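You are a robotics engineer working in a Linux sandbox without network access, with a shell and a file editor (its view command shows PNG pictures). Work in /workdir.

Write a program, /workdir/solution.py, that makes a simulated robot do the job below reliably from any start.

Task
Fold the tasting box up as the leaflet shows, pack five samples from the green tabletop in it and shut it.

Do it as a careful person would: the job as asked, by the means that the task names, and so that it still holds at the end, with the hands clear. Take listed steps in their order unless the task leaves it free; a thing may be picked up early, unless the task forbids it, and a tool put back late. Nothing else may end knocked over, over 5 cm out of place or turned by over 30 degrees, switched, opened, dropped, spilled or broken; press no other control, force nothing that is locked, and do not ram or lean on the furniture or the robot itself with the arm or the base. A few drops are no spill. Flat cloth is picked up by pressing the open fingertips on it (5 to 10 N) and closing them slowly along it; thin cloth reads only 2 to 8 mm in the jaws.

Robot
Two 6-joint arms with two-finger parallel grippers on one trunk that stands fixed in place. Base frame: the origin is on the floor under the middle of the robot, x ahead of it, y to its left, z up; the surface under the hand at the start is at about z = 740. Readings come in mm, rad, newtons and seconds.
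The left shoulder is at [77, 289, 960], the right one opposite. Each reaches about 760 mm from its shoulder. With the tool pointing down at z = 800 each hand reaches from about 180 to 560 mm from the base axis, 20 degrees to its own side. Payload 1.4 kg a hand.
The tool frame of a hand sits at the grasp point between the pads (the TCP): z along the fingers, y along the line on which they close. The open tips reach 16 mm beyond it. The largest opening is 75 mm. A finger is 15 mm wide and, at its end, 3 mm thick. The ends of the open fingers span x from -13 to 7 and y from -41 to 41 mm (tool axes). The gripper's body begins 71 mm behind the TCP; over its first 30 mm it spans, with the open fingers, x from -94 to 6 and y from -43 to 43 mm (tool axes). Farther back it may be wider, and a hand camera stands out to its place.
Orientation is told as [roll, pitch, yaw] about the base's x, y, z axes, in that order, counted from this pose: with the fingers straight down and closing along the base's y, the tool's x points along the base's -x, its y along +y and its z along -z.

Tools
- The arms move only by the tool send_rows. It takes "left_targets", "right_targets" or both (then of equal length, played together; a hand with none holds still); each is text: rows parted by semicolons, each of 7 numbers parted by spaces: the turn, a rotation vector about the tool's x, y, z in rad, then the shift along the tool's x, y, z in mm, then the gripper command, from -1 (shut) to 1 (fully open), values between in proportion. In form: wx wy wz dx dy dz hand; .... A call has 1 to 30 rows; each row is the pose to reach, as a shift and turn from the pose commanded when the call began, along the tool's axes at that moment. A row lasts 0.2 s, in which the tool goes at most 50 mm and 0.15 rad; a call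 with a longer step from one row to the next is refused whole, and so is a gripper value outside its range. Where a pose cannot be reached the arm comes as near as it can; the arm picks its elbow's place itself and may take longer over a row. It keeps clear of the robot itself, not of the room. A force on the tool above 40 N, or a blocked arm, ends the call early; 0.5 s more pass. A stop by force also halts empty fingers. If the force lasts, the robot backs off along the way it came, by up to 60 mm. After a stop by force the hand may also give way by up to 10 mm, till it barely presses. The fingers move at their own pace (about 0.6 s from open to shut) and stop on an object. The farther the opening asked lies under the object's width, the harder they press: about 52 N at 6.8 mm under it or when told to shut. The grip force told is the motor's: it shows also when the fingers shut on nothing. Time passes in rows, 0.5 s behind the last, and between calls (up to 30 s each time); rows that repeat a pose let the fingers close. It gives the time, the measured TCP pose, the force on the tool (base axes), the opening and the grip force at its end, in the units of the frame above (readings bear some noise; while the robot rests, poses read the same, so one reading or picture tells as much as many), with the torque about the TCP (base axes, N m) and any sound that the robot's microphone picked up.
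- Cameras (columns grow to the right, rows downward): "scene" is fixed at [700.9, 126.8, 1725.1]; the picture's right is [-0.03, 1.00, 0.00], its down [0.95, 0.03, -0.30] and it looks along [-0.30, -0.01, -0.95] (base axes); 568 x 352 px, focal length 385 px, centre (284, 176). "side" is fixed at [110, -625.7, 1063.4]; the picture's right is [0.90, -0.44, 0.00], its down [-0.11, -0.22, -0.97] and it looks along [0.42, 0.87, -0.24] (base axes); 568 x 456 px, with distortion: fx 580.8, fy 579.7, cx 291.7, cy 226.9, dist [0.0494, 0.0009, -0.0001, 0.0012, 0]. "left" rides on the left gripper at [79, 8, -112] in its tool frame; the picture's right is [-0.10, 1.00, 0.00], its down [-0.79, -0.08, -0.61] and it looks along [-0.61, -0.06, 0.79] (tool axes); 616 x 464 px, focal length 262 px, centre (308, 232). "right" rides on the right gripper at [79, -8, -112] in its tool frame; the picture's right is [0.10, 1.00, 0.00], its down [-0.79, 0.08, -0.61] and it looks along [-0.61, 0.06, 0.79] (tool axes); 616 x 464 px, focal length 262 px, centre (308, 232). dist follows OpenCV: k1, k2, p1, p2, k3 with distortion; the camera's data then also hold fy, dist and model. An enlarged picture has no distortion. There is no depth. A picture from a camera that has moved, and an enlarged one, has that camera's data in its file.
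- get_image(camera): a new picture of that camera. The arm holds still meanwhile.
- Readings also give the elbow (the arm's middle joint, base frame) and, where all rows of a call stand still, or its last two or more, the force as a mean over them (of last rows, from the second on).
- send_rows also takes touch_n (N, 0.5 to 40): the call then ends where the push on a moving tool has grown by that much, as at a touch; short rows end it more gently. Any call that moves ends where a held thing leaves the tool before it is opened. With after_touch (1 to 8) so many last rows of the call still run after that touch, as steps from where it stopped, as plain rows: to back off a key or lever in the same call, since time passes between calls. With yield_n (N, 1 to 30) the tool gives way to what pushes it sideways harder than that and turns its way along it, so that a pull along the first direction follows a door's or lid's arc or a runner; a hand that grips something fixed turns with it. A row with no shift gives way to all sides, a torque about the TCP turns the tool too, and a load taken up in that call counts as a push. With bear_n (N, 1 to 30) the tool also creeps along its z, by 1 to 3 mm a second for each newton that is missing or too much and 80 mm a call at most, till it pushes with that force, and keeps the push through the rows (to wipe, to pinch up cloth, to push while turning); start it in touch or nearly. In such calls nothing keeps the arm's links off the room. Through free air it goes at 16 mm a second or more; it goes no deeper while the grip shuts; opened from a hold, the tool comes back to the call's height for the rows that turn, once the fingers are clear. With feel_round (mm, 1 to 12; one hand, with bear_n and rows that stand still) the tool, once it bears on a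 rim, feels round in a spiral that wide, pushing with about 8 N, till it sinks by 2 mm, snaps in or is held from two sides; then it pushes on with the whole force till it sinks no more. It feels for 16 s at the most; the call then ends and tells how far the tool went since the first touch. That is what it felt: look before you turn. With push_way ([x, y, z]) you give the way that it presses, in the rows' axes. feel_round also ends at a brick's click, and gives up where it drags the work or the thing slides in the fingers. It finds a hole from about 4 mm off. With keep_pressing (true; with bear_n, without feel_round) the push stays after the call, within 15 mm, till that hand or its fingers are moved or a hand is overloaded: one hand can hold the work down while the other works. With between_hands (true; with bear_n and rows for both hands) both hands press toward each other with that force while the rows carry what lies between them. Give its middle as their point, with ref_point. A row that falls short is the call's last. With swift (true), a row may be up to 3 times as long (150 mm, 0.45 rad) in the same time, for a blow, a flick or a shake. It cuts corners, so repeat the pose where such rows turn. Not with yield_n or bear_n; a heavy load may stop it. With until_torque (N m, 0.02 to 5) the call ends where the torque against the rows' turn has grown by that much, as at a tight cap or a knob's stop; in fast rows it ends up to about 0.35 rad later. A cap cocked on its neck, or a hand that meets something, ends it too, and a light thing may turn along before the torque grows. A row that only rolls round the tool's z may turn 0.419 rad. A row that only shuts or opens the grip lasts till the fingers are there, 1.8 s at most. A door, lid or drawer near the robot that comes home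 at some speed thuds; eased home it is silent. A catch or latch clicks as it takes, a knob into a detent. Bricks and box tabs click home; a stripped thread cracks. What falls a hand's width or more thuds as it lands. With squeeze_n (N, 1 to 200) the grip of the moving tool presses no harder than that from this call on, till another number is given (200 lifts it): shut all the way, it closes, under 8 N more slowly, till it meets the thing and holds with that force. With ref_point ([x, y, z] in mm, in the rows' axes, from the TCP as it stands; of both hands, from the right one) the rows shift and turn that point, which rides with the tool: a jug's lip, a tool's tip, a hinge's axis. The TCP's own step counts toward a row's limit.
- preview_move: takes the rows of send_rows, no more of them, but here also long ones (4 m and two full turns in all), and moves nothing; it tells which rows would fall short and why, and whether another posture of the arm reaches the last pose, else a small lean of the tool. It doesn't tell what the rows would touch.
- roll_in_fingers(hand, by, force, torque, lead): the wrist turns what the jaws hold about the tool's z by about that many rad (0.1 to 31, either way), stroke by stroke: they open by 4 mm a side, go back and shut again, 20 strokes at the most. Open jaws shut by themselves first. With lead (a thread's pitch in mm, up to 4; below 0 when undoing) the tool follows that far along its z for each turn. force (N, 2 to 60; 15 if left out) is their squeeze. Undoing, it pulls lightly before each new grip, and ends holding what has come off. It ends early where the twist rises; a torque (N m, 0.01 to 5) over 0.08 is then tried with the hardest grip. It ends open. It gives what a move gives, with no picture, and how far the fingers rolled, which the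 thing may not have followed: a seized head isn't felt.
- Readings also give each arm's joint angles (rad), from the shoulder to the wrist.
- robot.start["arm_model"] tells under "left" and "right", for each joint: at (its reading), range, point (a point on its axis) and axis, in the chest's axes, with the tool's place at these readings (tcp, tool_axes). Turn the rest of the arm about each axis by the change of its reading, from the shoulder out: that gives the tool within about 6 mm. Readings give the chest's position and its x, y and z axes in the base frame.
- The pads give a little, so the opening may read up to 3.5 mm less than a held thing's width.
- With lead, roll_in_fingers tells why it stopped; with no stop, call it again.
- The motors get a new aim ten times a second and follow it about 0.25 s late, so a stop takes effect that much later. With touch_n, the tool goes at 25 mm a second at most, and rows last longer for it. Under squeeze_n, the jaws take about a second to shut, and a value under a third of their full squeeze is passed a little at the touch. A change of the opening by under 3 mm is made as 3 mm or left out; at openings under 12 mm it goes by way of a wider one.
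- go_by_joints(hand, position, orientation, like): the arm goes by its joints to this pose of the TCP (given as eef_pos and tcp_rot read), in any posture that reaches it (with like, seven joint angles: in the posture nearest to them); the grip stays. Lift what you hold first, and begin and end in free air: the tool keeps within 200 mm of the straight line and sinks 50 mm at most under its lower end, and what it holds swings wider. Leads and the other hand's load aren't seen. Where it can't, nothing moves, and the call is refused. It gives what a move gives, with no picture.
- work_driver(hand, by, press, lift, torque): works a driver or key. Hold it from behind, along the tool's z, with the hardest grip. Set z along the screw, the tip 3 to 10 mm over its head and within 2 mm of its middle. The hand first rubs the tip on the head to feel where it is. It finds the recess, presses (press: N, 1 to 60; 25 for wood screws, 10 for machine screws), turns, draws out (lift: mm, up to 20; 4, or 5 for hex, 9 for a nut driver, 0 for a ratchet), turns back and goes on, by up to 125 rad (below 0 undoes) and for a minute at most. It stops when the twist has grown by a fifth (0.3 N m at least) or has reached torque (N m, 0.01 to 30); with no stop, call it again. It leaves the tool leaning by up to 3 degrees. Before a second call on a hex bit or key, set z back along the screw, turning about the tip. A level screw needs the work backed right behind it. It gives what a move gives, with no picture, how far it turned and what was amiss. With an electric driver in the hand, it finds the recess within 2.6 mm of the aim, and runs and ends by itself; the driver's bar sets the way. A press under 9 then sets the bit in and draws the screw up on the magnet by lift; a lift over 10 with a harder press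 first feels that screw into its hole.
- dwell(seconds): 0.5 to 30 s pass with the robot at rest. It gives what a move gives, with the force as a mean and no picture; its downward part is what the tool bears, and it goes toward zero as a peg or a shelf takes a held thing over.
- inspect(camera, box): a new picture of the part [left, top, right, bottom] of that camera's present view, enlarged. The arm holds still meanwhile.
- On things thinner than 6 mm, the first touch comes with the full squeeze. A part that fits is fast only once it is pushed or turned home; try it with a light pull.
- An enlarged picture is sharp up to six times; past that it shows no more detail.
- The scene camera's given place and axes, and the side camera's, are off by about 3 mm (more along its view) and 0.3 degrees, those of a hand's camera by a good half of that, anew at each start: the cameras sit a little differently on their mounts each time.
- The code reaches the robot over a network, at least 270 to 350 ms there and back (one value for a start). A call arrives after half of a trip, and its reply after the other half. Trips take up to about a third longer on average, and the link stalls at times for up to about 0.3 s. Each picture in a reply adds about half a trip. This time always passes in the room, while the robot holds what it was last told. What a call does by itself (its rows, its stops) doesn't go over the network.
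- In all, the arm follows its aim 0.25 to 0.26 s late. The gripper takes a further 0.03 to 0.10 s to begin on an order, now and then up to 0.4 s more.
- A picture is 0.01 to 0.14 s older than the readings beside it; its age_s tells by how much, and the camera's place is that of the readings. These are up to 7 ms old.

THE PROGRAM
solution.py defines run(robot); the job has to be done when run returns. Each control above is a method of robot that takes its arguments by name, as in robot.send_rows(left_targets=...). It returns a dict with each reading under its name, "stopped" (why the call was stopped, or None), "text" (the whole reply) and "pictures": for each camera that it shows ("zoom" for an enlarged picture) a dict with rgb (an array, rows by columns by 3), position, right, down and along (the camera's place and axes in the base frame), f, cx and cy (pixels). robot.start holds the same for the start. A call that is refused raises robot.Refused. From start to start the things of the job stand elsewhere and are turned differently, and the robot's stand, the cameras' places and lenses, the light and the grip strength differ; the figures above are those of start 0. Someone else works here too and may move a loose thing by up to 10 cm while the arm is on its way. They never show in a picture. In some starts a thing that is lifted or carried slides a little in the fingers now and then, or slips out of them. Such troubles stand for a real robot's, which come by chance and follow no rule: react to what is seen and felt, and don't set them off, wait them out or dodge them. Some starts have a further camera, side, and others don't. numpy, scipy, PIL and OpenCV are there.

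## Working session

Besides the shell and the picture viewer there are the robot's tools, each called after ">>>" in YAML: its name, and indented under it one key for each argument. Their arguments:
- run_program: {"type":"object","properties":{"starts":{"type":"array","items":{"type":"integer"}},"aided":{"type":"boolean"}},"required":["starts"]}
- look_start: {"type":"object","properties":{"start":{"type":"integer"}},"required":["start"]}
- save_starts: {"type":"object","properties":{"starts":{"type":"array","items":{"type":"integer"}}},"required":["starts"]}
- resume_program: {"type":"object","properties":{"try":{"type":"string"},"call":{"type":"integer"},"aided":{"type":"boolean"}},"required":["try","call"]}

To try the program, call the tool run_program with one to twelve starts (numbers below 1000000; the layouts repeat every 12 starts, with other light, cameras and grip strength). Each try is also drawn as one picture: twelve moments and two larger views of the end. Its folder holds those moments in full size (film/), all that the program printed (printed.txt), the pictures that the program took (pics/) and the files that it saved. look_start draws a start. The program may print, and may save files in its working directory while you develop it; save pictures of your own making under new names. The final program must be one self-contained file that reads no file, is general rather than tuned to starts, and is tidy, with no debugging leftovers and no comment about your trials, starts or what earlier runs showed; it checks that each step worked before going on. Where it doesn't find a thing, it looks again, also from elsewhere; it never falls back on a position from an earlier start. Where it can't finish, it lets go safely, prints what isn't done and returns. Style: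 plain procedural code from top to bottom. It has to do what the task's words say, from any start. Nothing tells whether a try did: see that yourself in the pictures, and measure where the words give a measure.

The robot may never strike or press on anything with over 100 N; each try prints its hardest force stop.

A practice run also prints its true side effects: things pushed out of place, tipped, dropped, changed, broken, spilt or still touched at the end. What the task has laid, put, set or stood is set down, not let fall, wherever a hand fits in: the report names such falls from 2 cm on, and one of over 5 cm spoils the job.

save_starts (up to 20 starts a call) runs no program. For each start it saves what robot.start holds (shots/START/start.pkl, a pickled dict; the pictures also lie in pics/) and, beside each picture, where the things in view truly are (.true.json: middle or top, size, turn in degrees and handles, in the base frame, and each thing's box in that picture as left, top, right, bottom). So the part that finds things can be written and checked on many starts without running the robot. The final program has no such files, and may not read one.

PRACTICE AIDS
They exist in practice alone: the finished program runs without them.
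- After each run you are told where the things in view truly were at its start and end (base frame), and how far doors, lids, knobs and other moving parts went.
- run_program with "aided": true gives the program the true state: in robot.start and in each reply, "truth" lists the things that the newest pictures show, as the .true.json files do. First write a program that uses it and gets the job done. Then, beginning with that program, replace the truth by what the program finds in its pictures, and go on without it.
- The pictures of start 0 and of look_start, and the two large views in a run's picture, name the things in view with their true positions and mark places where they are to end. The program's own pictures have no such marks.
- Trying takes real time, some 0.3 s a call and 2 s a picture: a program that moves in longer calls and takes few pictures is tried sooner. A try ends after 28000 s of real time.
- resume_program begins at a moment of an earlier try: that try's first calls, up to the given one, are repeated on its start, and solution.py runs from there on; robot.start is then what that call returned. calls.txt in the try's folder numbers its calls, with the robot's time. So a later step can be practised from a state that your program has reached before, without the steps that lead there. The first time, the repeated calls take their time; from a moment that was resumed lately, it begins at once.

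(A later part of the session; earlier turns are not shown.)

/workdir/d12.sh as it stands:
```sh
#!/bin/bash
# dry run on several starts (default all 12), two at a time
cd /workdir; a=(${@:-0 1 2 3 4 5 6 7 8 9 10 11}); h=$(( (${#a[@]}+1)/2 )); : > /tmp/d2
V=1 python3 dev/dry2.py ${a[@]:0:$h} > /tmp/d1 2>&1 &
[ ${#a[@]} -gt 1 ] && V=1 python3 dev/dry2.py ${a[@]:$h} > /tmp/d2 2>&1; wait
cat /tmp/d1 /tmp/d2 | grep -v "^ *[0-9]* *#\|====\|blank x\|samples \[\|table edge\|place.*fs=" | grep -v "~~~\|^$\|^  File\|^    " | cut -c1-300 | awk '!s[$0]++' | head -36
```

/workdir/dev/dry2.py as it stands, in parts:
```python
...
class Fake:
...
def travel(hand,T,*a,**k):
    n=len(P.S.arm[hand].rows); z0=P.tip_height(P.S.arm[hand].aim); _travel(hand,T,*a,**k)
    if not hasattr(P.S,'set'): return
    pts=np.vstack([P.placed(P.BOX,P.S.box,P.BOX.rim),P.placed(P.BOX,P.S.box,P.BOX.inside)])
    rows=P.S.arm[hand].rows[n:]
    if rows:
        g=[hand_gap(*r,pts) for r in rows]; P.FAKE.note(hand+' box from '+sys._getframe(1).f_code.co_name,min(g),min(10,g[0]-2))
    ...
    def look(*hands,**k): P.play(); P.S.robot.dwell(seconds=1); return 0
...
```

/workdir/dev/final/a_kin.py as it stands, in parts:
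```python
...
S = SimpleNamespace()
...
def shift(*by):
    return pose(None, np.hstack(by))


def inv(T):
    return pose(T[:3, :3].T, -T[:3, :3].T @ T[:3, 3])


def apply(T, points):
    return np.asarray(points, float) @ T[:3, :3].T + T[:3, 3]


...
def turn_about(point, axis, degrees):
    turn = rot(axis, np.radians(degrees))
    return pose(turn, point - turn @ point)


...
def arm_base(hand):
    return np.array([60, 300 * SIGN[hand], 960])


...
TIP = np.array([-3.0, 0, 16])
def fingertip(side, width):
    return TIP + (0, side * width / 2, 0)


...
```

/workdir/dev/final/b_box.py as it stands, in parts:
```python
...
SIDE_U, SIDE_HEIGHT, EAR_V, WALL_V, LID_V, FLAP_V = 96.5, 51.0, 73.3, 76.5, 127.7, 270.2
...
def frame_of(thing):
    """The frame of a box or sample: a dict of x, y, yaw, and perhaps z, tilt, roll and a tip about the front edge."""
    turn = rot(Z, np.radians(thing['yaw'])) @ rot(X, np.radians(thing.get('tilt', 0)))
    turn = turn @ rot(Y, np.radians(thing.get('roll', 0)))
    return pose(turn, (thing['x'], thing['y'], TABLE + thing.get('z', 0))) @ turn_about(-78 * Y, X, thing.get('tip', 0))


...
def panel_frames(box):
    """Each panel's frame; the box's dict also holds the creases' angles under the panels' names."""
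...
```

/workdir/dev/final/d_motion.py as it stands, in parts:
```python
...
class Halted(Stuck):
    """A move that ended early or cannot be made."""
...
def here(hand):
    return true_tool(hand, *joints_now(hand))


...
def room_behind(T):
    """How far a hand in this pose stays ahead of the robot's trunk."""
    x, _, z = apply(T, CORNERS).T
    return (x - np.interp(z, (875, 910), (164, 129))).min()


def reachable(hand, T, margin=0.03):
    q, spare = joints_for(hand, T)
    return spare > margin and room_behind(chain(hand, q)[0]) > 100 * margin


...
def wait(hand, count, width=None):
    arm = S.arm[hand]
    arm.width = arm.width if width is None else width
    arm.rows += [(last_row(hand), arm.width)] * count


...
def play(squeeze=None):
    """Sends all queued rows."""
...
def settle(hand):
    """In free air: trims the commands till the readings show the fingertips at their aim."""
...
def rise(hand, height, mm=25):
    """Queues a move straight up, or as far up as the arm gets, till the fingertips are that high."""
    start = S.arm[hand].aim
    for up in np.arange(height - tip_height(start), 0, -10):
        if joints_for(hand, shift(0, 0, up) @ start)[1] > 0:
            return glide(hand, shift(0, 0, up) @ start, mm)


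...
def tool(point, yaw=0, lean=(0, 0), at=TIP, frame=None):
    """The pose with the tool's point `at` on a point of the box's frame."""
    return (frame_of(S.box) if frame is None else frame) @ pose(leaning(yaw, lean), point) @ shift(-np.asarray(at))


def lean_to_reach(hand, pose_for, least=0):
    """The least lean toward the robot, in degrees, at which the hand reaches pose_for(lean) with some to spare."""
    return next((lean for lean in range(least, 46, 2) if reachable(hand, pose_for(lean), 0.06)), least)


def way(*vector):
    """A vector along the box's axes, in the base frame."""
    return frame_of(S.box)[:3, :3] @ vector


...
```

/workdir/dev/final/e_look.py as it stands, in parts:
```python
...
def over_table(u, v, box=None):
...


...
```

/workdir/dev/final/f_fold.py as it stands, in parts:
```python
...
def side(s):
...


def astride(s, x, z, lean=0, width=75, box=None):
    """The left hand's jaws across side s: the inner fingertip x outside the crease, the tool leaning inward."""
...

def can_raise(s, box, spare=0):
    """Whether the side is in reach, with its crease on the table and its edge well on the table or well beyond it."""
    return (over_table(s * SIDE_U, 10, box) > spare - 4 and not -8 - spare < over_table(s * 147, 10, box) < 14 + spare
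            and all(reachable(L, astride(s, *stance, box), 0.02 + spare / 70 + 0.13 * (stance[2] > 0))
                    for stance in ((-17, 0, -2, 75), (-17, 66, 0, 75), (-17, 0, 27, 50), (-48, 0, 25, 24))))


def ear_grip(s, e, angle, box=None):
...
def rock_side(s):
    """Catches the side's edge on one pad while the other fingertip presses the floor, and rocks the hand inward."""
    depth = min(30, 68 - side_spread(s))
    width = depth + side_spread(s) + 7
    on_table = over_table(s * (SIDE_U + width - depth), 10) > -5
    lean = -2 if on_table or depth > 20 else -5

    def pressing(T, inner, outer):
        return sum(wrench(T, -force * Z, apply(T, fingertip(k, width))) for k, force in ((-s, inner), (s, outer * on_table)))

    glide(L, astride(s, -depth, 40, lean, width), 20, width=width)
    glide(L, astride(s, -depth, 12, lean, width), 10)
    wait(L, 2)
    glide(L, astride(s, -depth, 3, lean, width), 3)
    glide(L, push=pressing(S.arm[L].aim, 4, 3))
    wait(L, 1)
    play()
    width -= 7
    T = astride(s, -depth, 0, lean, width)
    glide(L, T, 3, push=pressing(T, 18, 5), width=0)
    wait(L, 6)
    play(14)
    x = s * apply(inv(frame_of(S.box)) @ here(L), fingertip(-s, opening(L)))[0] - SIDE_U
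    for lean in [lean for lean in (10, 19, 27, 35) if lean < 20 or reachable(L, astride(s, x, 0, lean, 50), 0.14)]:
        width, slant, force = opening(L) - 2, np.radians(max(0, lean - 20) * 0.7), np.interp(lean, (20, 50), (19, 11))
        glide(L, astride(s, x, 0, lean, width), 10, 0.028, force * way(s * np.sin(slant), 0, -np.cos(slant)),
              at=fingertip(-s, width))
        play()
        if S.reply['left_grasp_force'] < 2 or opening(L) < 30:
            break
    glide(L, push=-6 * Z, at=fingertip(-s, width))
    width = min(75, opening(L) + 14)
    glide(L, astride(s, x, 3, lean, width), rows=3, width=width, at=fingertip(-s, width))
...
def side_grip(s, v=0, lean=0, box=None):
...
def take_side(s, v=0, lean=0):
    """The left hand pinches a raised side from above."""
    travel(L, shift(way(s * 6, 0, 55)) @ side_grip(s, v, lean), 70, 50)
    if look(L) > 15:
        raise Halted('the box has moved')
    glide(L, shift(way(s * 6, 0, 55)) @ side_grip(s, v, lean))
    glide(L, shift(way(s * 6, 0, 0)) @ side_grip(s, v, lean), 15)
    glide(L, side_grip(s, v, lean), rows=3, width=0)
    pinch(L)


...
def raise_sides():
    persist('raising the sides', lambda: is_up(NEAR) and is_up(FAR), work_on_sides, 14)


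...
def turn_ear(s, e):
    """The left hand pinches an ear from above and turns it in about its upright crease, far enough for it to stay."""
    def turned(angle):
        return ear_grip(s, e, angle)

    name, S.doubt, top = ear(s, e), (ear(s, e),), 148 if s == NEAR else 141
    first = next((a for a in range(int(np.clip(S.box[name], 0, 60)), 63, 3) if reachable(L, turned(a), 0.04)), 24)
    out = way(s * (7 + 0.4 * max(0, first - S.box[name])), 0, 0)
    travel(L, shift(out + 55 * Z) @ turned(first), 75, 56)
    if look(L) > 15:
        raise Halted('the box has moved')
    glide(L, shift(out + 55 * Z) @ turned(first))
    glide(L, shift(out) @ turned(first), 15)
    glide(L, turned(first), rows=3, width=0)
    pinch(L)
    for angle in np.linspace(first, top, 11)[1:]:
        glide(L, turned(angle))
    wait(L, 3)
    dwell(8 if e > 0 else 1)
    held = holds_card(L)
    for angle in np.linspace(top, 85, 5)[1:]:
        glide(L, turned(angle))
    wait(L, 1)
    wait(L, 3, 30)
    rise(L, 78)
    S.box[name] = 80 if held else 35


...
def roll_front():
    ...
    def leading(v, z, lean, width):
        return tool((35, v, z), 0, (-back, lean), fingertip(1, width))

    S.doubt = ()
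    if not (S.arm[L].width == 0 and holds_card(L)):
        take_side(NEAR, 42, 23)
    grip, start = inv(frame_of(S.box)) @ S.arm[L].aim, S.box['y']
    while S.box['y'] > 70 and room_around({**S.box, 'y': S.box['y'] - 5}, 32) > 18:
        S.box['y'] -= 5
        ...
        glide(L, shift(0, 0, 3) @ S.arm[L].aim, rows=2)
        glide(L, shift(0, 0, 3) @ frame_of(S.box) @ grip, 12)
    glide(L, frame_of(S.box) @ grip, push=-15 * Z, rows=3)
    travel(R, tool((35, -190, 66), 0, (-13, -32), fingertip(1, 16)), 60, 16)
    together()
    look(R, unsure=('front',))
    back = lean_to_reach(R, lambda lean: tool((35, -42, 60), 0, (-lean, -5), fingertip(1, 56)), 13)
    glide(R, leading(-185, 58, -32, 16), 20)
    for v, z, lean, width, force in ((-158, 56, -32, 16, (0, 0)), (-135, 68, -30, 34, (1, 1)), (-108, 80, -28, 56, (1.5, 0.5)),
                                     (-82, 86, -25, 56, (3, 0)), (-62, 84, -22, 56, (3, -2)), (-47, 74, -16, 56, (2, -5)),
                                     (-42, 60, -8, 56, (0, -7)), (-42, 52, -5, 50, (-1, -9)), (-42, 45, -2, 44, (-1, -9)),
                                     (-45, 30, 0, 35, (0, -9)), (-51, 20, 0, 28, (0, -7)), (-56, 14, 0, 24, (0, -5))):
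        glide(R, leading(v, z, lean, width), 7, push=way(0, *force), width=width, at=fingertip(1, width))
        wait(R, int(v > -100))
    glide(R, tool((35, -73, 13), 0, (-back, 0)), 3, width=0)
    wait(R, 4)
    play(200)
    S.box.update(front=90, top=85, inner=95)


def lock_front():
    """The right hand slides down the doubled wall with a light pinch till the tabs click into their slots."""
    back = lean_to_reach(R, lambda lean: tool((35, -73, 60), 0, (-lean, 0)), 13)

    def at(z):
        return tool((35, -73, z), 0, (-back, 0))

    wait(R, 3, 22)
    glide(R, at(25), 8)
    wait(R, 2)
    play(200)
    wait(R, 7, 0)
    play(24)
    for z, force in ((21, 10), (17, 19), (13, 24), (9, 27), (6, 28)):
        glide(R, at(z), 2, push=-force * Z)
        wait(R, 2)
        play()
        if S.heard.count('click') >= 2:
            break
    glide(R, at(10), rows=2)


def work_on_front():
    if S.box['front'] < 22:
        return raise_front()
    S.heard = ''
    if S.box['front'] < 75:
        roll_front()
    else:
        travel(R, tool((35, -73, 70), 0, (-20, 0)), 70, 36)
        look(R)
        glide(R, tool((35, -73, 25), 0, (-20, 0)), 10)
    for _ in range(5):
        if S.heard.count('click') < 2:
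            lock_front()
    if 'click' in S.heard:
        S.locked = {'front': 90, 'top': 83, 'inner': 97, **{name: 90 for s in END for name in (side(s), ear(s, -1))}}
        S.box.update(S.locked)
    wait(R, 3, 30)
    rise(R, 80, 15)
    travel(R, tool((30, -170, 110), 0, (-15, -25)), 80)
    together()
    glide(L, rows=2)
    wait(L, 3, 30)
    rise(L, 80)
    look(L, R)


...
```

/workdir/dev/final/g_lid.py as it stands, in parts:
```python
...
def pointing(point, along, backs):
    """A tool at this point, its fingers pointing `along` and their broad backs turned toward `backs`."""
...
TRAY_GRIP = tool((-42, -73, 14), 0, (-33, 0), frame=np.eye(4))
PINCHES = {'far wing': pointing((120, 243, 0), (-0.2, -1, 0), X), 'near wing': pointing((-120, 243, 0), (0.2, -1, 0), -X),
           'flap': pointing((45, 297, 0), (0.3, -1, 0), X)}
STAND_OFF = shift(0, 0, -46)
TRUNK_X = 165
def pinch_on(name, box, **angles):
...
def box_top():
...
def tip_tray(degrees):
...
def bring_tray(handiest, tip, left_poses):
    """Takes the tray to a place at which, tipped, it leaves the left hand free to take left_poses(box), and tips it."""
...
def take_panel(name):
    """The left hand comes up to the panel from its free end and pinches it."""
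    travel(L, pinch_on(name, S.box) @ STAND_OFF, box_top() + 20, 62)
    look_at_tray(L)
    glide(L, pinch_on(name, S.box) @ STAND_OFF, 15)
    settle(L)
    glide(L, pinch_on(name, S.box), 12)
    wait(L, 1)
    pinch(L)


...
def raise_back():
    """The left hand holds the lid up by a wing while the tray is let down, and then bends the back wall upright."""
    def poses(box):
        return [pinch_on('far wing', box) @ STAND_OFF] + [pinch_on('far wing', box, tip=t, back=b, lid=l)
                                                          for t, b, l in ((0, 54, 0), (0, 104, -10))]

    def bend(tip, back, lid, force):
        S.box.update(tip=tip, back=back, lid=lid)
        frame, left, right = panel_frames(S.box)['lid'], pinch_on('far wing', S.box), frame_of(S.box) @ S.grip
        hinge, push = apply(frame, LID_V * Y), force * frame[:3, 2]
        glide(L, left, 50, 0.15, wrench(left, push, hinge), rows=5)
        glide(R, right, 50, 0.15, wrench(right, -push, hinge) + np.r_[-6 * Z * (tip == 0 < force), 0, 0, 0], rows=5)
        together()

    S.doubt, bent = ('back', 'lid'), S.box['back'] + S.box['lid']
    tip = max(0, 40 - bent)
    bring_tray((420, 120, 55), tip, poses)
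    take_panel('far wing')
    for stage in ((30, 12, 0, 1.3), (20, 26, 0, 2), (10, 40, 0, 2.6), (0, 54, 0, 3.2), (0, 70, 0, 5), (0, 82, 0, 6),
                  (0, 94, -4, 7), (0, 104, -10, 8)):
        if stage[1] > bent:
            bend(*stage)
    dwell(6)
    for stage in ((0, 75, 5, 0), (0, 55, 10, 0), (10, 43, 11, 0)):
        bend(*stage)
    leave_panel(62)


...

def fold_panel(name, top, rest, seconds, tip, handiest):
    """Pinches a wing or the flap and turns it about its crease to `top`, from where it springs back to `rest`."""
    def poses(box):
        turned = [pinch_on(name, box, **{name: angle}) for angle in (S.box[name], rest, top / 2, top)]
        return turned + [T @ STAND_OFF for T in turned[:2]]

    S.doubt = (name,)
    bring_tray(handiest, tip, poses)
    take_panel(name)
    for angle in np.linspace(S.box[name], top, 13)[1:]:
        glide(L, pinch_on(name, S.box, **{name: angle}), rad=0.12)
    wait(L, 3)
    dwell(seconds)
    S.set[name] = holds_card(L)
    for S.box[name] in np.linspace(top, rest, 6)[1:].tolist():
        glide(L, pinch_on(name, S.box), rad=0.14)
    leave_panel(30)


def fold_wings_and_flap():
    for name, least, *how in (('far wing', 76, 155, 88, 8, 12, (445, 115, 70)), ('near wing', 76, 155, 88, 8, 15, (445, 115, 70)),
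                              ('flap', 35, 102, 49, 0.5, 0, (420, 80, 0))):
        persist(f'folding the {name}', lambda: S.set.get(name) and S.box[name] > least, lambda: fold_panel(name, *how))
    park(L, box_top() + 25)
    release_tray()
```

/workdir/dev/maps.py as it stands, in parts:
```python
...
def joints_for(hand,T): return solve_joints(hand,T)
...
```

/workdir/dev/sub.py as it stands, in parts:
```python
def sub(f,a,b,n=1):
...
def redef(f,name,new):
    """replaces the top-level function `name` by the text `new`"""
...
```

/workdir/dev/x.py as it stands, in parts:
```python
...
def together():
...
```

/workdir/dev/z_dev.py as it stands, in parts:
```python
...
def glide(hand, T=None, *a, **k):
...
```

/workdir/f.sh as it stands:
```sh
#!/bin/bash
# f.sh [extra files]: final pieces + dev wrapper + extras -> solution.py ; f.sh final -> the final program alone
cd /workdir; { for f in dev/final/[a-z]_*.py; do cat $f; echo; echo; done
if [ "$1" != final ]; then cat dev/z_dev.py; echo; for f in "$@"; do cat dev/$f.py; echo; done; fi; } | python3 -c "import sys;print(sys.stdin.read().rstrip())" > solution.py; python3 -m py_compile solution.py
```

```bash
cd /workdir && cat dev/sub.py && cat > /tmp/e1.py <<'E'
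exec(open('/workdir/dev/sub.py').read())
sub('d',"(x - np.interp(z, (875, 910), (164, 129))).min()","(x - np.interp(z, (820, 875, 910), (174, 166, 129))).min()")
sub('d',"if joints_for(hand, shift(0, 0, up) @ start)[1] > 0:","if joints_for(hand, shift(0, 0, up) @ start)[1] > 0.03:")
sub('d','''def way(*vector):''','''def hovering(hand, T, by):
    """The pose T shifted by this vector, and leaning toward the arm's base as far as is needed to reach it."""
    tip = apply(T, TIP)
    axis = np.cross(tip - arm_base(hand), Z)

    def leant(lean):
        return shift(by) @ turn_about(tip, axis / np.linalg.norm(axis), lean) @ T

    return leant(lean_to_reach(hand, leant))


def way(*vector):''')
redef('f','can_raise','''def can_raise(s, box, spare=0):
    """Whether the side is in reach with its crease on the table; a flat one's edge must not lie along the table's edge."""
    on_the_brink = box[side(s)] < 15 and -8 - spare < over_table(s * 147, 10, box) < 14 + spare
    return (over_table(s * SIDE_U, 10, box) > spare - 4 and not on_the_brink
            and all(reachable(L, astride(s, *stance, box), 0.02 + spare / 70 + 0.13 * (stance[2] > 0))
                    for stance in ((-17, 0, -2, 75), (-17, 66, 0, 75), (-17, 0, 27, 50), (-48, 0, 25, 24))))
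''')
sub('f','''    on_table = over_table(s * (SIDE_U + width - depth), 10) > -5
    lean = -2 if on_table or depth > 20 else -5
''','''    overhang = -over_table(s * (SIDE_U + width - depth), 10)
    on_table = overhang < 5
    lean = -12 if overhang > 14 and reachable(L, astride(s, -depth, 0, -14), 0.05) else -2 if on_table else -5
''')
sub('f','''    for lean in [lean for lean in (10, 19, 27, 35) if lean < 20 or reachable(L, astride(s, x, 0, lean, 50), 0.14)]:
''','''    most = next((lean for lean in range(37, 19, -2) if reachable(L, astride(s, x, 0, lean, 50), 0.14)), 19)
    for lean in np.linspace(lean + 12, most, 4):
''')
sub('f',"work_on_sides, 14)","work_on_sides, 20)")
sub('f','''    travel(L, shift(way(s * 6, 0, 55)) @ side_grip(s, v, lean), 70, 50)
    if look(L) > 15:
        raise Halted('the box has moved')
    glide(L, shift(way(s * 6, 0, 55)) @ side_grip(s, v, lean))
''','''    travel(L, hovering(L, side_grip(s, v, lean), way(s * 6, 0, 55)), 70, 50)
    if look(L) > 15:
        raise Halted('the box has moved')
    glide(L, hovering(L, side_grip(s, v, lean), way(s * 6, 0, 55)))
''')
sub('f','''    travel(L, shift(out + 55 * Z) @ turned(first), 75, 56)
    if look(L) > 15:
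        raise Halted('the box has moved')
    glide(L, shift(out + 55 * Z) @ turned(first))
''','''    travel(L, hovering(L, turned(first), out + 55 * Z), 75, 56)
    if look(L) > 15:
        raise Halted('the box has moved')
    glide(L, hovering(L, turned(first), out + 55 * Z))
''')
sub('f','''    for v, z, lean, width, force in ((-158, 56, -32, 16, (0, 0)), (-135, 68, -30, 34, (1, 1)), (-108, 80, -28, 56, (1.5, 0.5)),
                                     (-82, 86, -25, 56, (3, 0)), (-62, 84, -22, 56, (3, -2)), (-47, 74, -16, 56, (2, -5)),
                                     (-42, 60, -8, 56, (0, -7)), (-42, 52, -5, 50, (-1, -9)), (-42, 45, -2, 44, (-1, -9)),
                                     (-45, 30, 0, 35, (0, -9)), (-51, 20, 0, 28, (0, -7)), (-56, 14, 0, 24, (0, -5))):
        glide(R, leading(v, z, lean, width), 7, push=way(0, *force), width=width, at=fingertip(1, width))
        wait(R, int(v > -100))
    glide(R, tool((35, -73, 13), 0, (-back, 0)), 3, width=0)
''','''    for stage in ((-158, 56, -32, 16, 0, 0), (-135, 68, -30, 34, 1, 1), (-108, 80, -28, 56, 1.5, 0.5), (-82, 86, -25, 56, 3, 0),
                  (-62, 84, -22, 56, 3, -2), (-47, 74, -16, 56, 2, -5), (-40, 60, -8, 60, 0, -7)):
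        stroke(*stage)
    S.box['top'], S.doubt = 50, ('front', 'top')
    for force in (9, 15, 20, 24, None):
        if force is None:
            raise Halted('the inner wall does not go down')
        stroke(-40, 42, -3, 60, -1, -force)
        play()
        if apply(inv(frame_of(S.box)) @ here(R), fingertip(1, 60))[2] < 42:
            break
    for stage in ((-45, 30, 0, 46, 0, -9), (-51, 20, 0, 35, 0, -7), (-56, 14, 0, 27, 0, -5)):
        stroke(*stage)
    glide(R, tool((35, -73, 13), 0, (-back, 0)), 3, width=0)
''')
sub('f','''        return tool((35, v, z), 0, (-back, lean), fingertip(1, width))

''','''        return tool((35, v, z), 0, (-back, lean), fingertip(1, width))

    def stroke(v, z, lean, width, inward, up):
        glide(R, leading(v, z, lean, width), 7, push=way(0, inward, up), width=width, at=fingertip(1, width))
        wait(R, int(v > -100))

''')
redef('f','lock_front','''def push_till_click(poses_and_forces):
    for T, force in poses_and_forces:
        glide(R, T, 2, push=-force * Z, rows=2)
        wait(R, 3)
        play()
        if 'click' in S.heard:
            break
    glide(R, rows=3)


def lock_front():
    """The right hand slides down the doubled wall with a light pinch, to lead the tabs into their slots, and presses on its top."""
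    back = lean_to_reach(R, lambda lean: tool((35, -73, 66), 0, (-lean, 0)), 13)

    def at(z, yaw=0):
        return tool((35, -73, z), yaw, (-back, 0))

    wait(R, 3, 22)
    glide(R, at(25), 8)
    wait(R, 2)
    play(200)
    wait(R, 7, 0)
    play(24)
    push_till_click((at(z), force) for z, force in ((21, 10), (17, 19), (13, 23), (10, 24)))
    wait(R, 3, 30)
    glide(R, at(68), 15)
    if 'click' not in S.heard:
        glide(R, at(68, 70), width=0)
        settle(R)
        push_till_click((at(z, 70), force) for z, force in ((54, 4), (52, 16), (51, 24)))
        glide(R, at(68, 70), 8)
        glide(R, at(68), width=30)
''')
sub('f','''        if S.heard.count('click') < 2:
            lock_front()
''','''        if 'click' not in S.heard:
            lock_front()
''')
sub('f','''    wait(R, 3, 30)
    rise(R, 80, 15)
    travel(R, tool((30, -170''','''    travel(R, tool((30, -170''')
sub('g',"pointing((-120, 243, 0), (0.2, -1, 0), -X)","pointing((-121, 243, 0), (0.1, -1, 0), -X)")
sub('g',"STAND_OFF = shift(0, 0, -46)","STAND_OFF = shift(0, 0, -42)")
sub('g',"def fold_panel(name, top, rest, seconds, tip, handiest):","def fold_panel(name, top, rest, seconds, slope, handiest):")
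sub('g','''    S.doubt = (name,)
    bring_tray(handiest, tip, poses)''','''    S.doubt = (name,)
    bring_tray(handiest, np.clip(slope - S.box['back'] - S.box['lid'], 0, 40), poses)''')
sub('g',"(('far wing', 76, 155, 88, 8, 12, (445, 115, 70)), ('near wing', 76, 155, 88, 8, 15, (445, 115, 70)),","(('far wing', 76, 155, 88, 8, 56, (425, 115, 60)), ('near wing', 76, 155, 88, 8, 70, (425, 115, 60)),")
E
python3 /tmp/e1.py && grep -n "S.box.update(tip=tip, back=back\|(10, 43, 11" dev/final/g_lid.py && sed -i 's/(10, 43, 11, 0)/(10, 41, 2, 0)/; s/(0, 55, 10, 0)/(0, 55, 5, 0)/' dev/final/g_lid.py && ./f.sh && time ./d12.sh
```

```text
def sub(f,a,b,n=1):
    f=f if '/' in f else [x for x in __import__('glob').glob('/workdir/dev/final/'+f+'_*.py')][0]
    s=open(f).read(); assert s.count(a)>=1,(f,a); open(f,'w').write(s.replace(a,b) if n==0 else s.replace(a,b,n))
def redef(f,name,new):
    """replaces the top-level function `name` by the text `new`"""
    import re
    f=f if '/' in f else [x for x in __import__('glob').glob('/workdir/dev/final/'+f+'_*.py')][0]
    s=open(f).read(); i=s.index('def %s('%name) if s.startswith('def %s('%name) else s.index('\ndef %s('%name)+1
    m=re.search(r'\n\n\n\S',s[i:]); j=i+m.start()+3 if m else len(s)
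    open(f,'w').write((s[:i]+(new.strip('\n')+'\n\n\n' if new else '')+s[j:]).rstrip('\n')+'\n')
117:        S.box.update(tip=tip, back=back, lid=lid)
133:    for stage in ((0, 75, 5, 0), (0, 55, 10, 0), (10, 43, 11, 0)):
reached END rs#4 tei#82 ff#118 rbw#134 fwaf#154 ps#188 sl#229 wall 20
== start 0 time 720 calls 245 pics 6 cpu 20 {('fold_front', 'right box from roll_front'): (7, 124), ('fold_wings_and_flap', 'left box from take_panel'): (-2, 168)}
reached END rs#4 tei#87 ff#118 rbw#134 fwaf#154 ps#188 sl#225 wall 20
== start 1 time 700 calls 241 pics 5 cpu 20 {('fold_wings_and_flap', 'left box from take_panel'): (-2, 168)}
 108 place ns=80 x=395 y=170 yaw=0 room 27
== start 2 time 701 calls 241 pics 5 cpu 20 {('fold_front', 'right box from roll_front'): (7, 124), ('fold_wings_and_flap', 'left box from take_panel'): (-1, 168)}
reached END rs#4 tei#92 ff#128 rbw#145 fwaf#165 ps#199 sl#240 wall 21
== start 3 time 748 calls 256 pics 6 cpu 21 {('fold_front', 'right box from roll_front'): (6, 135), ('fold_wings_and_flap', 'left box from take_panel'): (-2, 179)}
   5 place x=390 y=200 yaw=16 room 26
reached END rs#4 tei#87 ff#118 rbw#134 fwaf#154 ps#188 sl#225 wall 19
== start 4 time 708 calls 241 pics 5 cpu 19 {('fold_front', 'right box from roll_front'): (7, 124), ('fold_wings_and_flap', 'left box from take_panel'): (-1, 168)}
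== start 5 time 751 calls 256 pics 6 cpu 21 {('fold_front', 'right box from roll_front'): (7, 135), ('fold_wings_and_flap', 'left box from take_panel'): (-2, 179)}
   5 place x=395 y=160 yaw=20 room 135
reached END rs#4 tei#86 ff#117 rbw#133 fwaf#153 ps#187 sl#228 wall 22
== start 6 time 727 calls 244 pics 6 cpu 22 {('fold_front', 'right box from roll_front'): (4, 123), ('fold_wings_and_flap', 'left box from take_panel'): (-2, 167)}
   5 place x=395 y=210 yaw=-1 room 32
== start 7 time 706 calls 241 pics 5 cpu 20 {('turn_ears_in', 'right leaflet'): (6, 89), ('fold_front', 'right box from roll_front'): (7, 124), ('fold_wings_and_flap', 'left box from take_panel'): (-1, 168)}
reached END rs#4 tei#92 ff#128 rbw#144 fwaf#164 ps#198 sl#235 wall 21
== start 8 time 729 calls 251 pics 5 cpu 21 {('fold_front', 'right box from roll_front'): (7, 134), ('fold_wings_and_flap', 'left box from take_panel'): (-2, 178)}
   5 place x=395 y=160 yaw=-5 room 70
== start 9 time 699 calls 241 pics 5 cpu 19 {('fold_front', 'right box from roll_front'): (7, 124), ('fold_wings_and_flap', 'left box from take_panel'): (-2, 168)}
 106 place ns=80 x=395 y=160 yaw=0 room 81
== start 10 time 745 calls 256 pics 6 cpu 21 {('fold_front', 'right box from roll_front'): (5, 135), ('fold_wings_and_flap', 'left box from take_panel'): (-2, 179)}
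   5 place x=395 y=160 yaw=6 room 33
reached END rs#4 tei#82 ff#118 rbw#134 fwaf#154 ps#188 sl#225 wall 18
== start 11 time 699 calls 241 pics 5 cpu 18 {('raise_sides', 'left leaflet'): (6, 6), ('fold_front', 'right box from roll_front'): (6, 124), ('fold_wings_and_flap', 'left box from take_panel'): (-2, 168)}
real	2m2.787s
user	3m59.342s
sys	0m2.880s
```

```bash
cd /workdir && cat > /tmp/e1.py <<'E'
exec(open('/workdir/dev/sub.py').read())
sub('g','''    """The left hand comes up to the panel from its free end and pinches it."""
    travel(L, pinch_on(name, S.box) @ STAND_OFF, box_top() + 20, 62)
''','''    """The left hand comes up to the panel from its free end and pinches it; to the near wing it crosses the lowered lid."""
    tip, ready = S.box['tip'], pinch_on(name, S.box) @ STAND_OFF
    if name == 'near wing':
        ready = shift(36 * panel_frames(S.box)['lid'][:3, 2]) @ ready
        tip_tray(min(tip, 6))
        together()
    travel(L, ready, box_top() + 20, 62)
    together()
    tip_tray(tip)
''')
E
python3 /tmp/e1.py && ./f.sh && time ./d12.sh 0 7 2 3; grep -h "place.*back" /tmp/d1 /tmp/d2 | sed -E 's/ (ns|fs|nfe|ffe|nbe|fbe|front|top|inner)=[0-9]+//g'
```

```text
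reached END rs#4 tei#82 ff#118 rbw#134 fwaf#154 ps#189 sl#230 wall 21
== start 0 time 724 calls 246 pics 6 cpu 21 {('fold_front', 'right box from roll_front'): (7, 124)}
reached END rs#4 tei#87 ff#118 rbw#134 fwaf#154 ps#189 sl#226 wall 22
== start 7 time 710 calls 242 pics 5 cpu 22 {('turn_ears_in', 'right leaflet'): (6, 89), ('fold_front', 'right box from roll_front'): (7, 124)}
reached END rs#4 tei#87 ff#118 rbw#134 fwaf#154 ps#189 sl#226 wall 21
== start 2 time 705 calls 242 pics 5 cpu 21 {('fold_front', 'right box from roll_front'): (7, 124)}
reached END rs#4 tei#92 ff#128 rbw#145 fwaf#165 ps#200 sl#241 wall 25
== start 3 time 753 calls 257 pics 6 cpu 25 {('fold_front', 'right box from roll_front'): (6, 135)}
   5 place x=390 y=200 yaw=16 room 26
 486 place back=41 lid=2 fw=88 x=435 y=115 yaw=60 room 56
 531 place back=41 lid=2 nw=88 fw=88 x=420 y=80 yaw=0 room 61
 485 place back=41 lid=2 fw=88 x=425 y=115 yaw=66 room 32
 530 place back=41 lid=2 nw=88 fw=88 x=420 y=80 yaw=0 room 50
 482 place back=41 lid=2 fw=88 x=425 y=115 yaw=66 room 40
 527 place back=41 lid=2 nw=88 fw=88 x=420 y=80 yaw=0 room 58
 512 place back=41 lid=2 fw=88 x=435 y=115 yaw=60 room 28
 557 place back=41 lid=2 nw=88 fw=88 x=420 y=90 yaw=0 room 29
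real	0m45.893s
user	1m27.870s
sys	0m1.278s
```

>>> run_program:
  starts: [15,19,20,17]
  aided: true

```text
start 15: the program ran to its end; ended at 411 s after 183 calls; force stops 0; side effects: tasting box on the floor; picture: runs/056_start15/film.png
truly, at the start (base frame, mm): tasting box middle [504.0, 191.0, 741.0], turned 16.0 degrees; sample middle [406.0, -59.0, 751.0], turned -86.0 degrees; tasting box inside top [504.0, 193.0, 743.0], turned 16.0 degrees; sample middle [486.0, -72.0, 751.0], turned -96.0 degrees; sample middle [719.0, 3.0, 751.0], turned -88.0 degrees; sample middle [596.0, -65.0, 751.0], turned -109.0 degrees; sample middle [535.0, -68.0, 751.0], turned -94.0 degrees; tasting box left back ear middle [359.0, 255.0, 741.0], turned to 0.0 degrees (shut 90.0, open 0.0); tasting box left side middle [387.0, 157.0, 741.0], turned to -0.0 degrees (shut 90.0, open 0.0); tasting box left lid wing middle [342.0, 355.0, 741.0], turned to 0.0 degrees (shut 90.0, open 0.0); tasting box back wall middle [476.0, 289.0, 741.0], turned to 0.0 degrees (shut 90.0, open 0.0); tasting box left front ear middle [415.0, 59.0, 741.0], turned to -0.0 degrees (shut 90.0, open 0.0); tasting box lid middle [450.0, 383.0, 741.0], turned to 0.0 degrees (shut 90.0, open 0.0); tasting box front wall middle [533.0, 93.0, 741.0], turned to -0.0 degrees (shut 90.0, open 0.0); tasting box wall top middle [540.0, 65.0, 741.0], turned to 0.0 degrees (shut 90.0, open 0.0); tasting box lid flap middle [424.0, 472.0, 741.0], turned to -0.0 degrees (shut 90.0, open 0.0)
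truly, at the end (base frame, mm): tasting box middle [375.0, 16.0, 10.0], turned -6.0 degrees; sample middle [406.0, -59.0, 751.0], turned -86.0 degrees; tasting box inside top [376.0, 17.0, 12.0], turned -6.0 degrees; sample middle [486.0, -72.0, 751.0], turned -96.0 degrees; sample middle [719.0, 3.0, 751.0], turned -88.0 degrees; sample middle [596.0, -65.0, 751.0], turned -109.0 degrees; sample middle [535.0, -68.0, 751.0], turned -94.0 degrees; salver middle [500.0, -248.0, 750.0], turned -90.0 degrees
truly, parts that move: tasting box left back ear turns from 90 (shut) to 0 (open) degrees: 0 at the start, 0 to 0.1 on the way, 0.1 at the end; tasting box left side turns from 90 (shut) to 0 (open) degrees: -0 at the start, -0 to 65.7 on the way, 30.9 at the end; tasting box left lid wing turns from 90 (shut) to 0 (open) degrees: 0 at the start, 0 to 0 on the way, 0 at the end; tasting box back wall turns from 90 (shut) to 0 (open) degrees: 0 at the start, 0 to 0.1 on the way, -0 at the end; tasting box left front ear turns from 90 (shut) to 0 (open) degrees: -0 at the start, -0 to -0 on the way, -0 at the end; tasting box lid turns from 90 (shut) to 0 (open) degrees: 0 at the start, -0.2 to 0 on the way, -0 at the end; tasting box front wall turns from 90 (shut) to 0 (open) degrees: -0 at the start, -0 to 0.5 on the way, 0.1 at the end; tasting box wall top turns from 90 (shut) to 0 (open) degrees: 0 at the start, 0 to 0 on the way, -0 at the end
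raising the sides: stopped in row 6 (left hand): the held thing left the tool; the commanded pose is now the measured one; looking again
STUCK in raise_sides the box was lost from sight rs#68

start 19: the program ran to its end; ended at 723 s after 288 calls; force stops 1, the hardest at 40 N; side effects: none; picture: runs/056_start19/film.png
truly, at the start (base frame, mm): tasting box middle [348.0, 45.0, 741.0], turned -21.0 degrees; sample middle [540.0, -226.0, 751.0], turned -100.0 degrees; tasting box inside top [349.0, 47.0, 743.0], turned -21.0 degrees; sample middle [423.0, -194.0, 751.0], turned -61.0 degrees; sample middle [256.0, -227.0, 751.0], turned -97.0 degrees; sample middle [516.0, -102.0, 751.0], turned -88.0 degrees; sample middle [323.0, -228.0, 751.0], turned -91.0 degrees; tasting box left front ear middle [198.0, -8.0, 741.0], turned to -0.0 degrees (shut 90.0, open 0.0); tasting box front wall middle [312.0, -51.0, 741.0], turned to -0.0 degrees (shut 90.0, open 0.0); tasting box left side middle [234.0, 88.0, 741.0], turned to -0.0 degrees (shut 90.0, open 0.0); tasting box wall top middle [302.0, -78.0, 741.0], turned to 0.0 degrees (shut 90.0, open 0.0); tasting box inner wall middle [292.0, -104.0, 741.0], turned to 0.0 degrees (shut 90.0, open 0.0); salver middle [350.0, -398.0, 750.0], turned -90.0 degrees; tasting box left back ear middle [270.0, 183.0, 741.0], turned to 0.0 degrees (shut 90.0, open 0.0); tasting box back wall middle [384.0, 141.0, 741.0], turned to 0.0 degrees (shut 90.0, open 0.0); tasting box right front ear middle [426.0, -94.0, 741.0], turned to -0.0 degrees (shut 90.0, open 0.0)
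truly, at the end (base frame, mm): tasting box middle [431.0, 61.0, 742.0], turned 3.0 degrees; sample middle [540.0, -226.0, 751.0], turned -100.0 degrees; tasting box inside top [431.0, 63.0, 743.0], turned 3.0 degrees; sample middle [423.0, -194.0, 751.0], turned -61.0 degrees; sample middle [256.0, -227.0, 751.0], turned -97.0 degrees; sample middle [516.0, -102.0, 751.0], turned -88.0 degrees; sample middle [323.0, -228.0, 751.0], turned -91.0 degrees; tasting box inner wall middle [436.0, -23.0, 796.0], turned to 60.0 degrees (shut 90.0, open 0.0); tasting box wall top middle [437.0, -47.0, 784.0], turned to 48.9 degrees (shut 90.0, open 0.0); tasting box left back ear middle [354.0, 131.0, 772.0], turned to 87.6 degrees (shut 90.0, open 0.0); tasting box left front ear middle [363.0, -19.0, 772.0], turned to 84.6 degrees (shut 90.0, open 0.0); tasting box front wall middle [437.0, -31.0, 761.0], turned to 50.6 degrees (shut 90.0, open 0.0); tasting box left side middle [330.0, 56.0, 767.0], turned to 79.3 degrees (shut 90.0, open 0.0); tasting box right front ear middle [507.0, -13.0, 771.0], turned to 80.2 degrees (shut 90.0, open 0.0); tasting box back wall middle [425.0, 163.0, 742.0], turned to -0.1 degrees (shut 90.0, open 0.0); tasting box right back ear middle [499.0, 142.0, 771.0], turned to 83.6 degrees (shut 90.0, open 0.0)
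truly, parts that move: tasting box left front ear turns from 90 (shut) to 0 (open) degrees: -0 at the start, -0.6 to 146.7 on the way, 84.6 at the end; tasting box front wall turns from 90 (shut) to 0 (open) degrees: -0 at the start, -1.2 to 90.5 on the way, 50.6 at the end; tasting box left side turns from 90 (shut) to 0 (open) degrees: -0 at the start, -0 to 121.8 on the way, 79.3 at the end; tasting box wall top turns from 90 (shut) to 0 (open) degrees: 0 at the start, -0.2 to 97.1 on the way, 48.9 at the end; tasting box inner wall turns from 90 (shut) to 0 (open) degrees: 0 at the start, -0.5 to 110.1 on the way, 60 at the end; tasting box left back ear turns from 90 (shut) to 0 (open) degrees: 0 at the start, -1.4 to 148 on the way, 87.6 at the end; tasting box back wall turns from 90 (shut) to 0 (open) degrees: 0 at the start, -0.8 to 0.4 on the way, -0.1 at the end; tasting box right front ear turns from 90 (shut) to 0 (open) degrees: -0 at the start, -2.2 to 140.3 on the way, 80.2 at the end
raising the sides: stopped in row 8 (left hand): the force on the tool passed its limit at 40 N (the readings are from after the stop); the commanded pose is now the measured one; looking again
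folding the front wall: stopped in row 5 (right hand): the arm was blocked; the commanded pose is now the measured one; looking again
folding the front wall: the card was missed; looking again
folding the front wall: the card was missed; looking again
folding the front wall: the card was missed; looking again
STUCK in fold_front folding the front wall rs#67 tei#186 ff#233

start 20: the program ran to its end; ended at 1200 s after 467 calls; force stops 1, the hardest at 40 N; side effects: none; picture: runs/056_start20/film.png
truly, at the start (base frame, mm): tasting box middle [470.0, 35.0, 742.0], turned -5.0 degrees; sample middle [316.0, -150.0, 751.0], turned -101.0 degrees; tasting box inside top [470.0, 36.0, 743.0], turned -5.0 degrees; sample middle [394.0, -260.0, 751.0], turned -84.0 degrees; sample middle [510.0, -228.0, 751.0], turned -93.0 degrees; sample middle [577.0, -328.0, 751.0], turned -118.0 degrees; sample middle [462.0, -241.0, 751.0], turned -93.0 degrees; tasting box left side middle [348.0, 45.0, 742.0], turned to 0.0 degrees (shut 90.0, open 0.0); tasting box left front ear middle [340.0, -57.0, 741.0], turned to 0.0 degrees (shut 90.0, open 0.0); tasting box left back ear middle [357.0, 146.0, 742.0], turned to 0.0 degrees (shut 90.0, open 0.0); tasting box front wall middle [461.0, -67.0, 741.0], turned to 0.0 degrees (shut 90.0, open 0.0); tasting box inner wall middle [456.0, -124.0, 741.0], turned to 0.0 degrees (shut 90.0, open 0.0); tasting box wall top middle [459.0, -96.0, 741.0], turned to 0.0 degrees (shut 90.0, open 0.0); salver middle [400.0, -448.0, 750.0], turned -90.0 degrees; tasting box back wall middle [479.0, 136.0, 742.0], turned to -0.0 degrees (shut 90.0, open 0.0); tasting box left lid wing middle [376.0, 246.0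, 742.0], turned to 0.0 degrees (shut 90.0, open 0.0)
truly, at the end (base frame, mm): tasting box middle [423.0, 87.0, 741.0], turned 1.0 degrees; sample middle [488.0, 90.0, 754.0], turned -87.0 degrees; tasting box inside top [423.0, 88.0, 743.0], turned 1.0 degrees; sample middle [461.0, 94.0, 754.0], turned -82.0 degrees; sample middle [433.0, 89.0, 754.0], turned -85.0 degrees; sample middle [402.0, 88.0, 754.0], turned -84.0 degrees; sample middle [366.0, 88.0, 754.0], turned -87.0 degrees; salver middle [400.0, -448.0, 750.0], turned -90.0 degrees; tasting box left back ear middle [353.0, 159.0, 767.0], turned to 89.4 degrees (shut 90.0, open 0.0); tasting box back wall middle [421.0, 165.0, 767.0], turned to 87.3 degrees (shut 90.0, open 0.0); tasting box right back ear middle [490.0, 161.0, 768.0], turned to 89.4 degrees (shut 90.0, open 0.0); tasting box left lid wing middle [330.0, 88.0, 777.0], turned to 88.4 degrees (shut 90.0, open 0.0); tasting box left side middle [326.0, 85.0, 767.0], turned to 89.1 degrees (shut 90.0, open 0.0); tasting box lid middle [423.0, 94.0, 797.0], turned to 89.4 degrees (shut 90.0, open 0.0)
truly, parts that move: tasting box left side turns from 90 (shut) to 0 (open) degrees: 0 at the start, 0 to 134.3 on the way, 89.1 at the end; tasting box left front ear turns from 90 (shut) to 0 (open) degrees: 0 at the start, -0.6 to 146.8 on the way, 89.6 at the end; tasting box left back ear turns from 90 (shut) to 0 (open) degrees: 0 at the start, -0.9 to 148 on the way, 89.4 at the end; tasting box front wall turns from 90 (shut) to 0 (open) degrees: 0 at the start, -1.7 to 90.4 on the way, 89.5 at the end; tasting box inner wall turns from 90 (shut) to 0 (open) degrees: 0 at the start, 0 to 110.4 on the way, 97.9 at the end; tasting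 box wall top turns from 90 (shut) to 0 (open) degrees: 0 at the start, -0.1 to 97.8 on the way, 81.2 at the end; tasting box back wall turns from 90 (shut) to 0 (open) degrees: -0 at the start, -1.4 to 90.5 on the way, 87.3 at the end; tasting box left lid wing turns from 90 (shut) to 0 (open) degrees: 0 at the start, 0 to 149.4 on the way, 88.4 at the end
raising the sides: stopped in row 2 (left hand): the force on the tool passed its limit at 40 N (the readings are from after the stop); the commanded pose is now the measured one; looking again
folding the near wing: a pose was out of reach; looking again
packing the samples: the sample is not where it was; looking again
reached END rs#69 tei#202 ff#250 rbw#279 fwaf#304 ps#366 sl#443 wall 2134

start 17: the program ran to its end; ended at 1100 s after 440 calls; force stops 1, the hardest at 40 N; side effects: none; picture: runs/056_start17/film.png
truly, at the start (base frame, mm): tasting box middle [530.0, 31.0, 741.0], turned 20.0 degrees; sample middle [467.0, -202.0, 751.0], turned -81.0 degrees; tasting box inside top [530.0, 32.0, 743.0], turned 20.0 degrees; sample middle [710.0, -226.0, 751.0], turned -119.0 degrees; sample middle [535.0, -242.0, 751.0], turned -89.0 degrees; sample middle [395.0, -220.0, 751.0], turned -100.0 degrees; sample middle [606.0, -278.0, 751.0], turned -116.0 degrees; tasting box left front ear middle [450.0, -107.0, 741.0], turned to -0.0 degrees (shut 90.0, open 0.0); tasting box left back ear middle [381.0, 86.0, 741.0], turned to 0.0 degrees (shut 90.0, open 0.0); tasting box left side middle [415.0, -10.0, 741.0], turned to -0.0 degrees (shut 90.0, open 0.0); tasting box left lid wing middle [357.0, 184.0, 741.0], turned to 0.0 degrees (shut 90.0, open 0.0); tasting box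 back wall middle [496.0, 127.0, 741.0], turned to 0.0 degrees (shut 90.0, open 0.0); tasting box inner wall middle [584.0, -119.0, 741.0], turned to 0.0 degrees (shut 90.0, open 0.0); tasting box wall top middle [574.0, -93.0, 741.0], turned to 0.0 degrees (shut 90.0, open 0.0); salver middle [500.0, -448.0, 750.0], turned -90.0 degrees; tasting box front wall middle [565.0, -65.0, 741.0], turned to -0.0 degrees (shut 90.0, open 0.0)
truly, at the end (base frame, mm): tasting box middle [431.0, 82.0, 741.0], turned 0.0 degrees; sample middle [499.0, 86.0, 754.0], turned -86.0 degrees; tasting box inside top [431.0, 84.0, 743.0], turned 0.0 degrees; sample middle [470.0, 82.0, 754.0], turned -87.0 degrees; sample middle [444.0, 84.0, 754.0], turned -83.0 degrees; sample middle [409.0, 83.0, 754.0], turned -89.0 degrees; sample middle [373.0, 87.0, 754.0], turned -89.0 degrees; salver middle [500.0, -448.0, 750.0], turned -90.0 degrees; tasting box left back ear middle [362.0, 156.0, 767.0], turned to 89.5 degrees (shut 90.0, open 0.0); tasting box back wall middle [431.0, 160.0, 767.0], turned to 87.4 degrees (shut 90.0, open 0.0); tasting box right back ear middle [499.0, 156.0, 767.0], turned to 89.6 degrees (shut 90.0, open 0.0); tasting box left lid wing middle [338.0, 86.0, 774.0], turned to 87.8 degrees (shut 90.0, open 0.0); tasting box left side middle [334.0, 82.0, 767.0], turned to 89.1 degrees (shut 90.0, open 0.0); tasting box lid middle [431.0, 90.0, 794.0], turned to 91.5 degrees (shut 90.0, open 0.0)
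truly, parts that move: tasting box left front ear turns from 90 (shut) to 0 (open) degrees: -0 at the start, -1.3 to 146.2 on the way, 89.6 at the end; tasting box left back ear turns from 90 (shut) to 0 (open) degrees: 0 at the start, -1.2 to 148.3 on the way, 89.5 at the end; tasting box left side turns from 90 (shut) to 0 (open) degrees: -0 at the start, -0 to 134.8 on the way, 89.1 at the end; tasting box left lid wing turns from 90 (shut) to 0 (open) degrees: 0 at the start, 0 to 147.6 on the way, 87.8 at the end; tasting box back wall turns from 90 (shut) to 0 (open) degrees: 0 at the start, -1.2 to 90.5 on the way, 87.4 at the end; tasting box inner wall turns from 90 (shut) to 0 (open) degrees: 0 at the start, 0 to 110.7 on the way, 97.3 at the end; tasting box wall top turns from 90 (shut) to 0 (open) degrees: 0 at the start, -0.1 to 97.7 on the way, 82.1 at the end; tasting box front wall turns from 90 (shut) to 0 (open) degrees: -0 at the start, -2.1 to 90.5 on the way, 89.5 at the end
raising the sides: stopped in row 3 (left hand): the force on the tool passed its limit at 40 N (the readings are from after the stop); the commanded pose is now the measured one; looking again
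packing the samples: the sample is not where it was; looking again
reached END rs#68 tei#185 ff#232 rbw#261 fwaf#285 ps#328 sl#416 wall 1960
```

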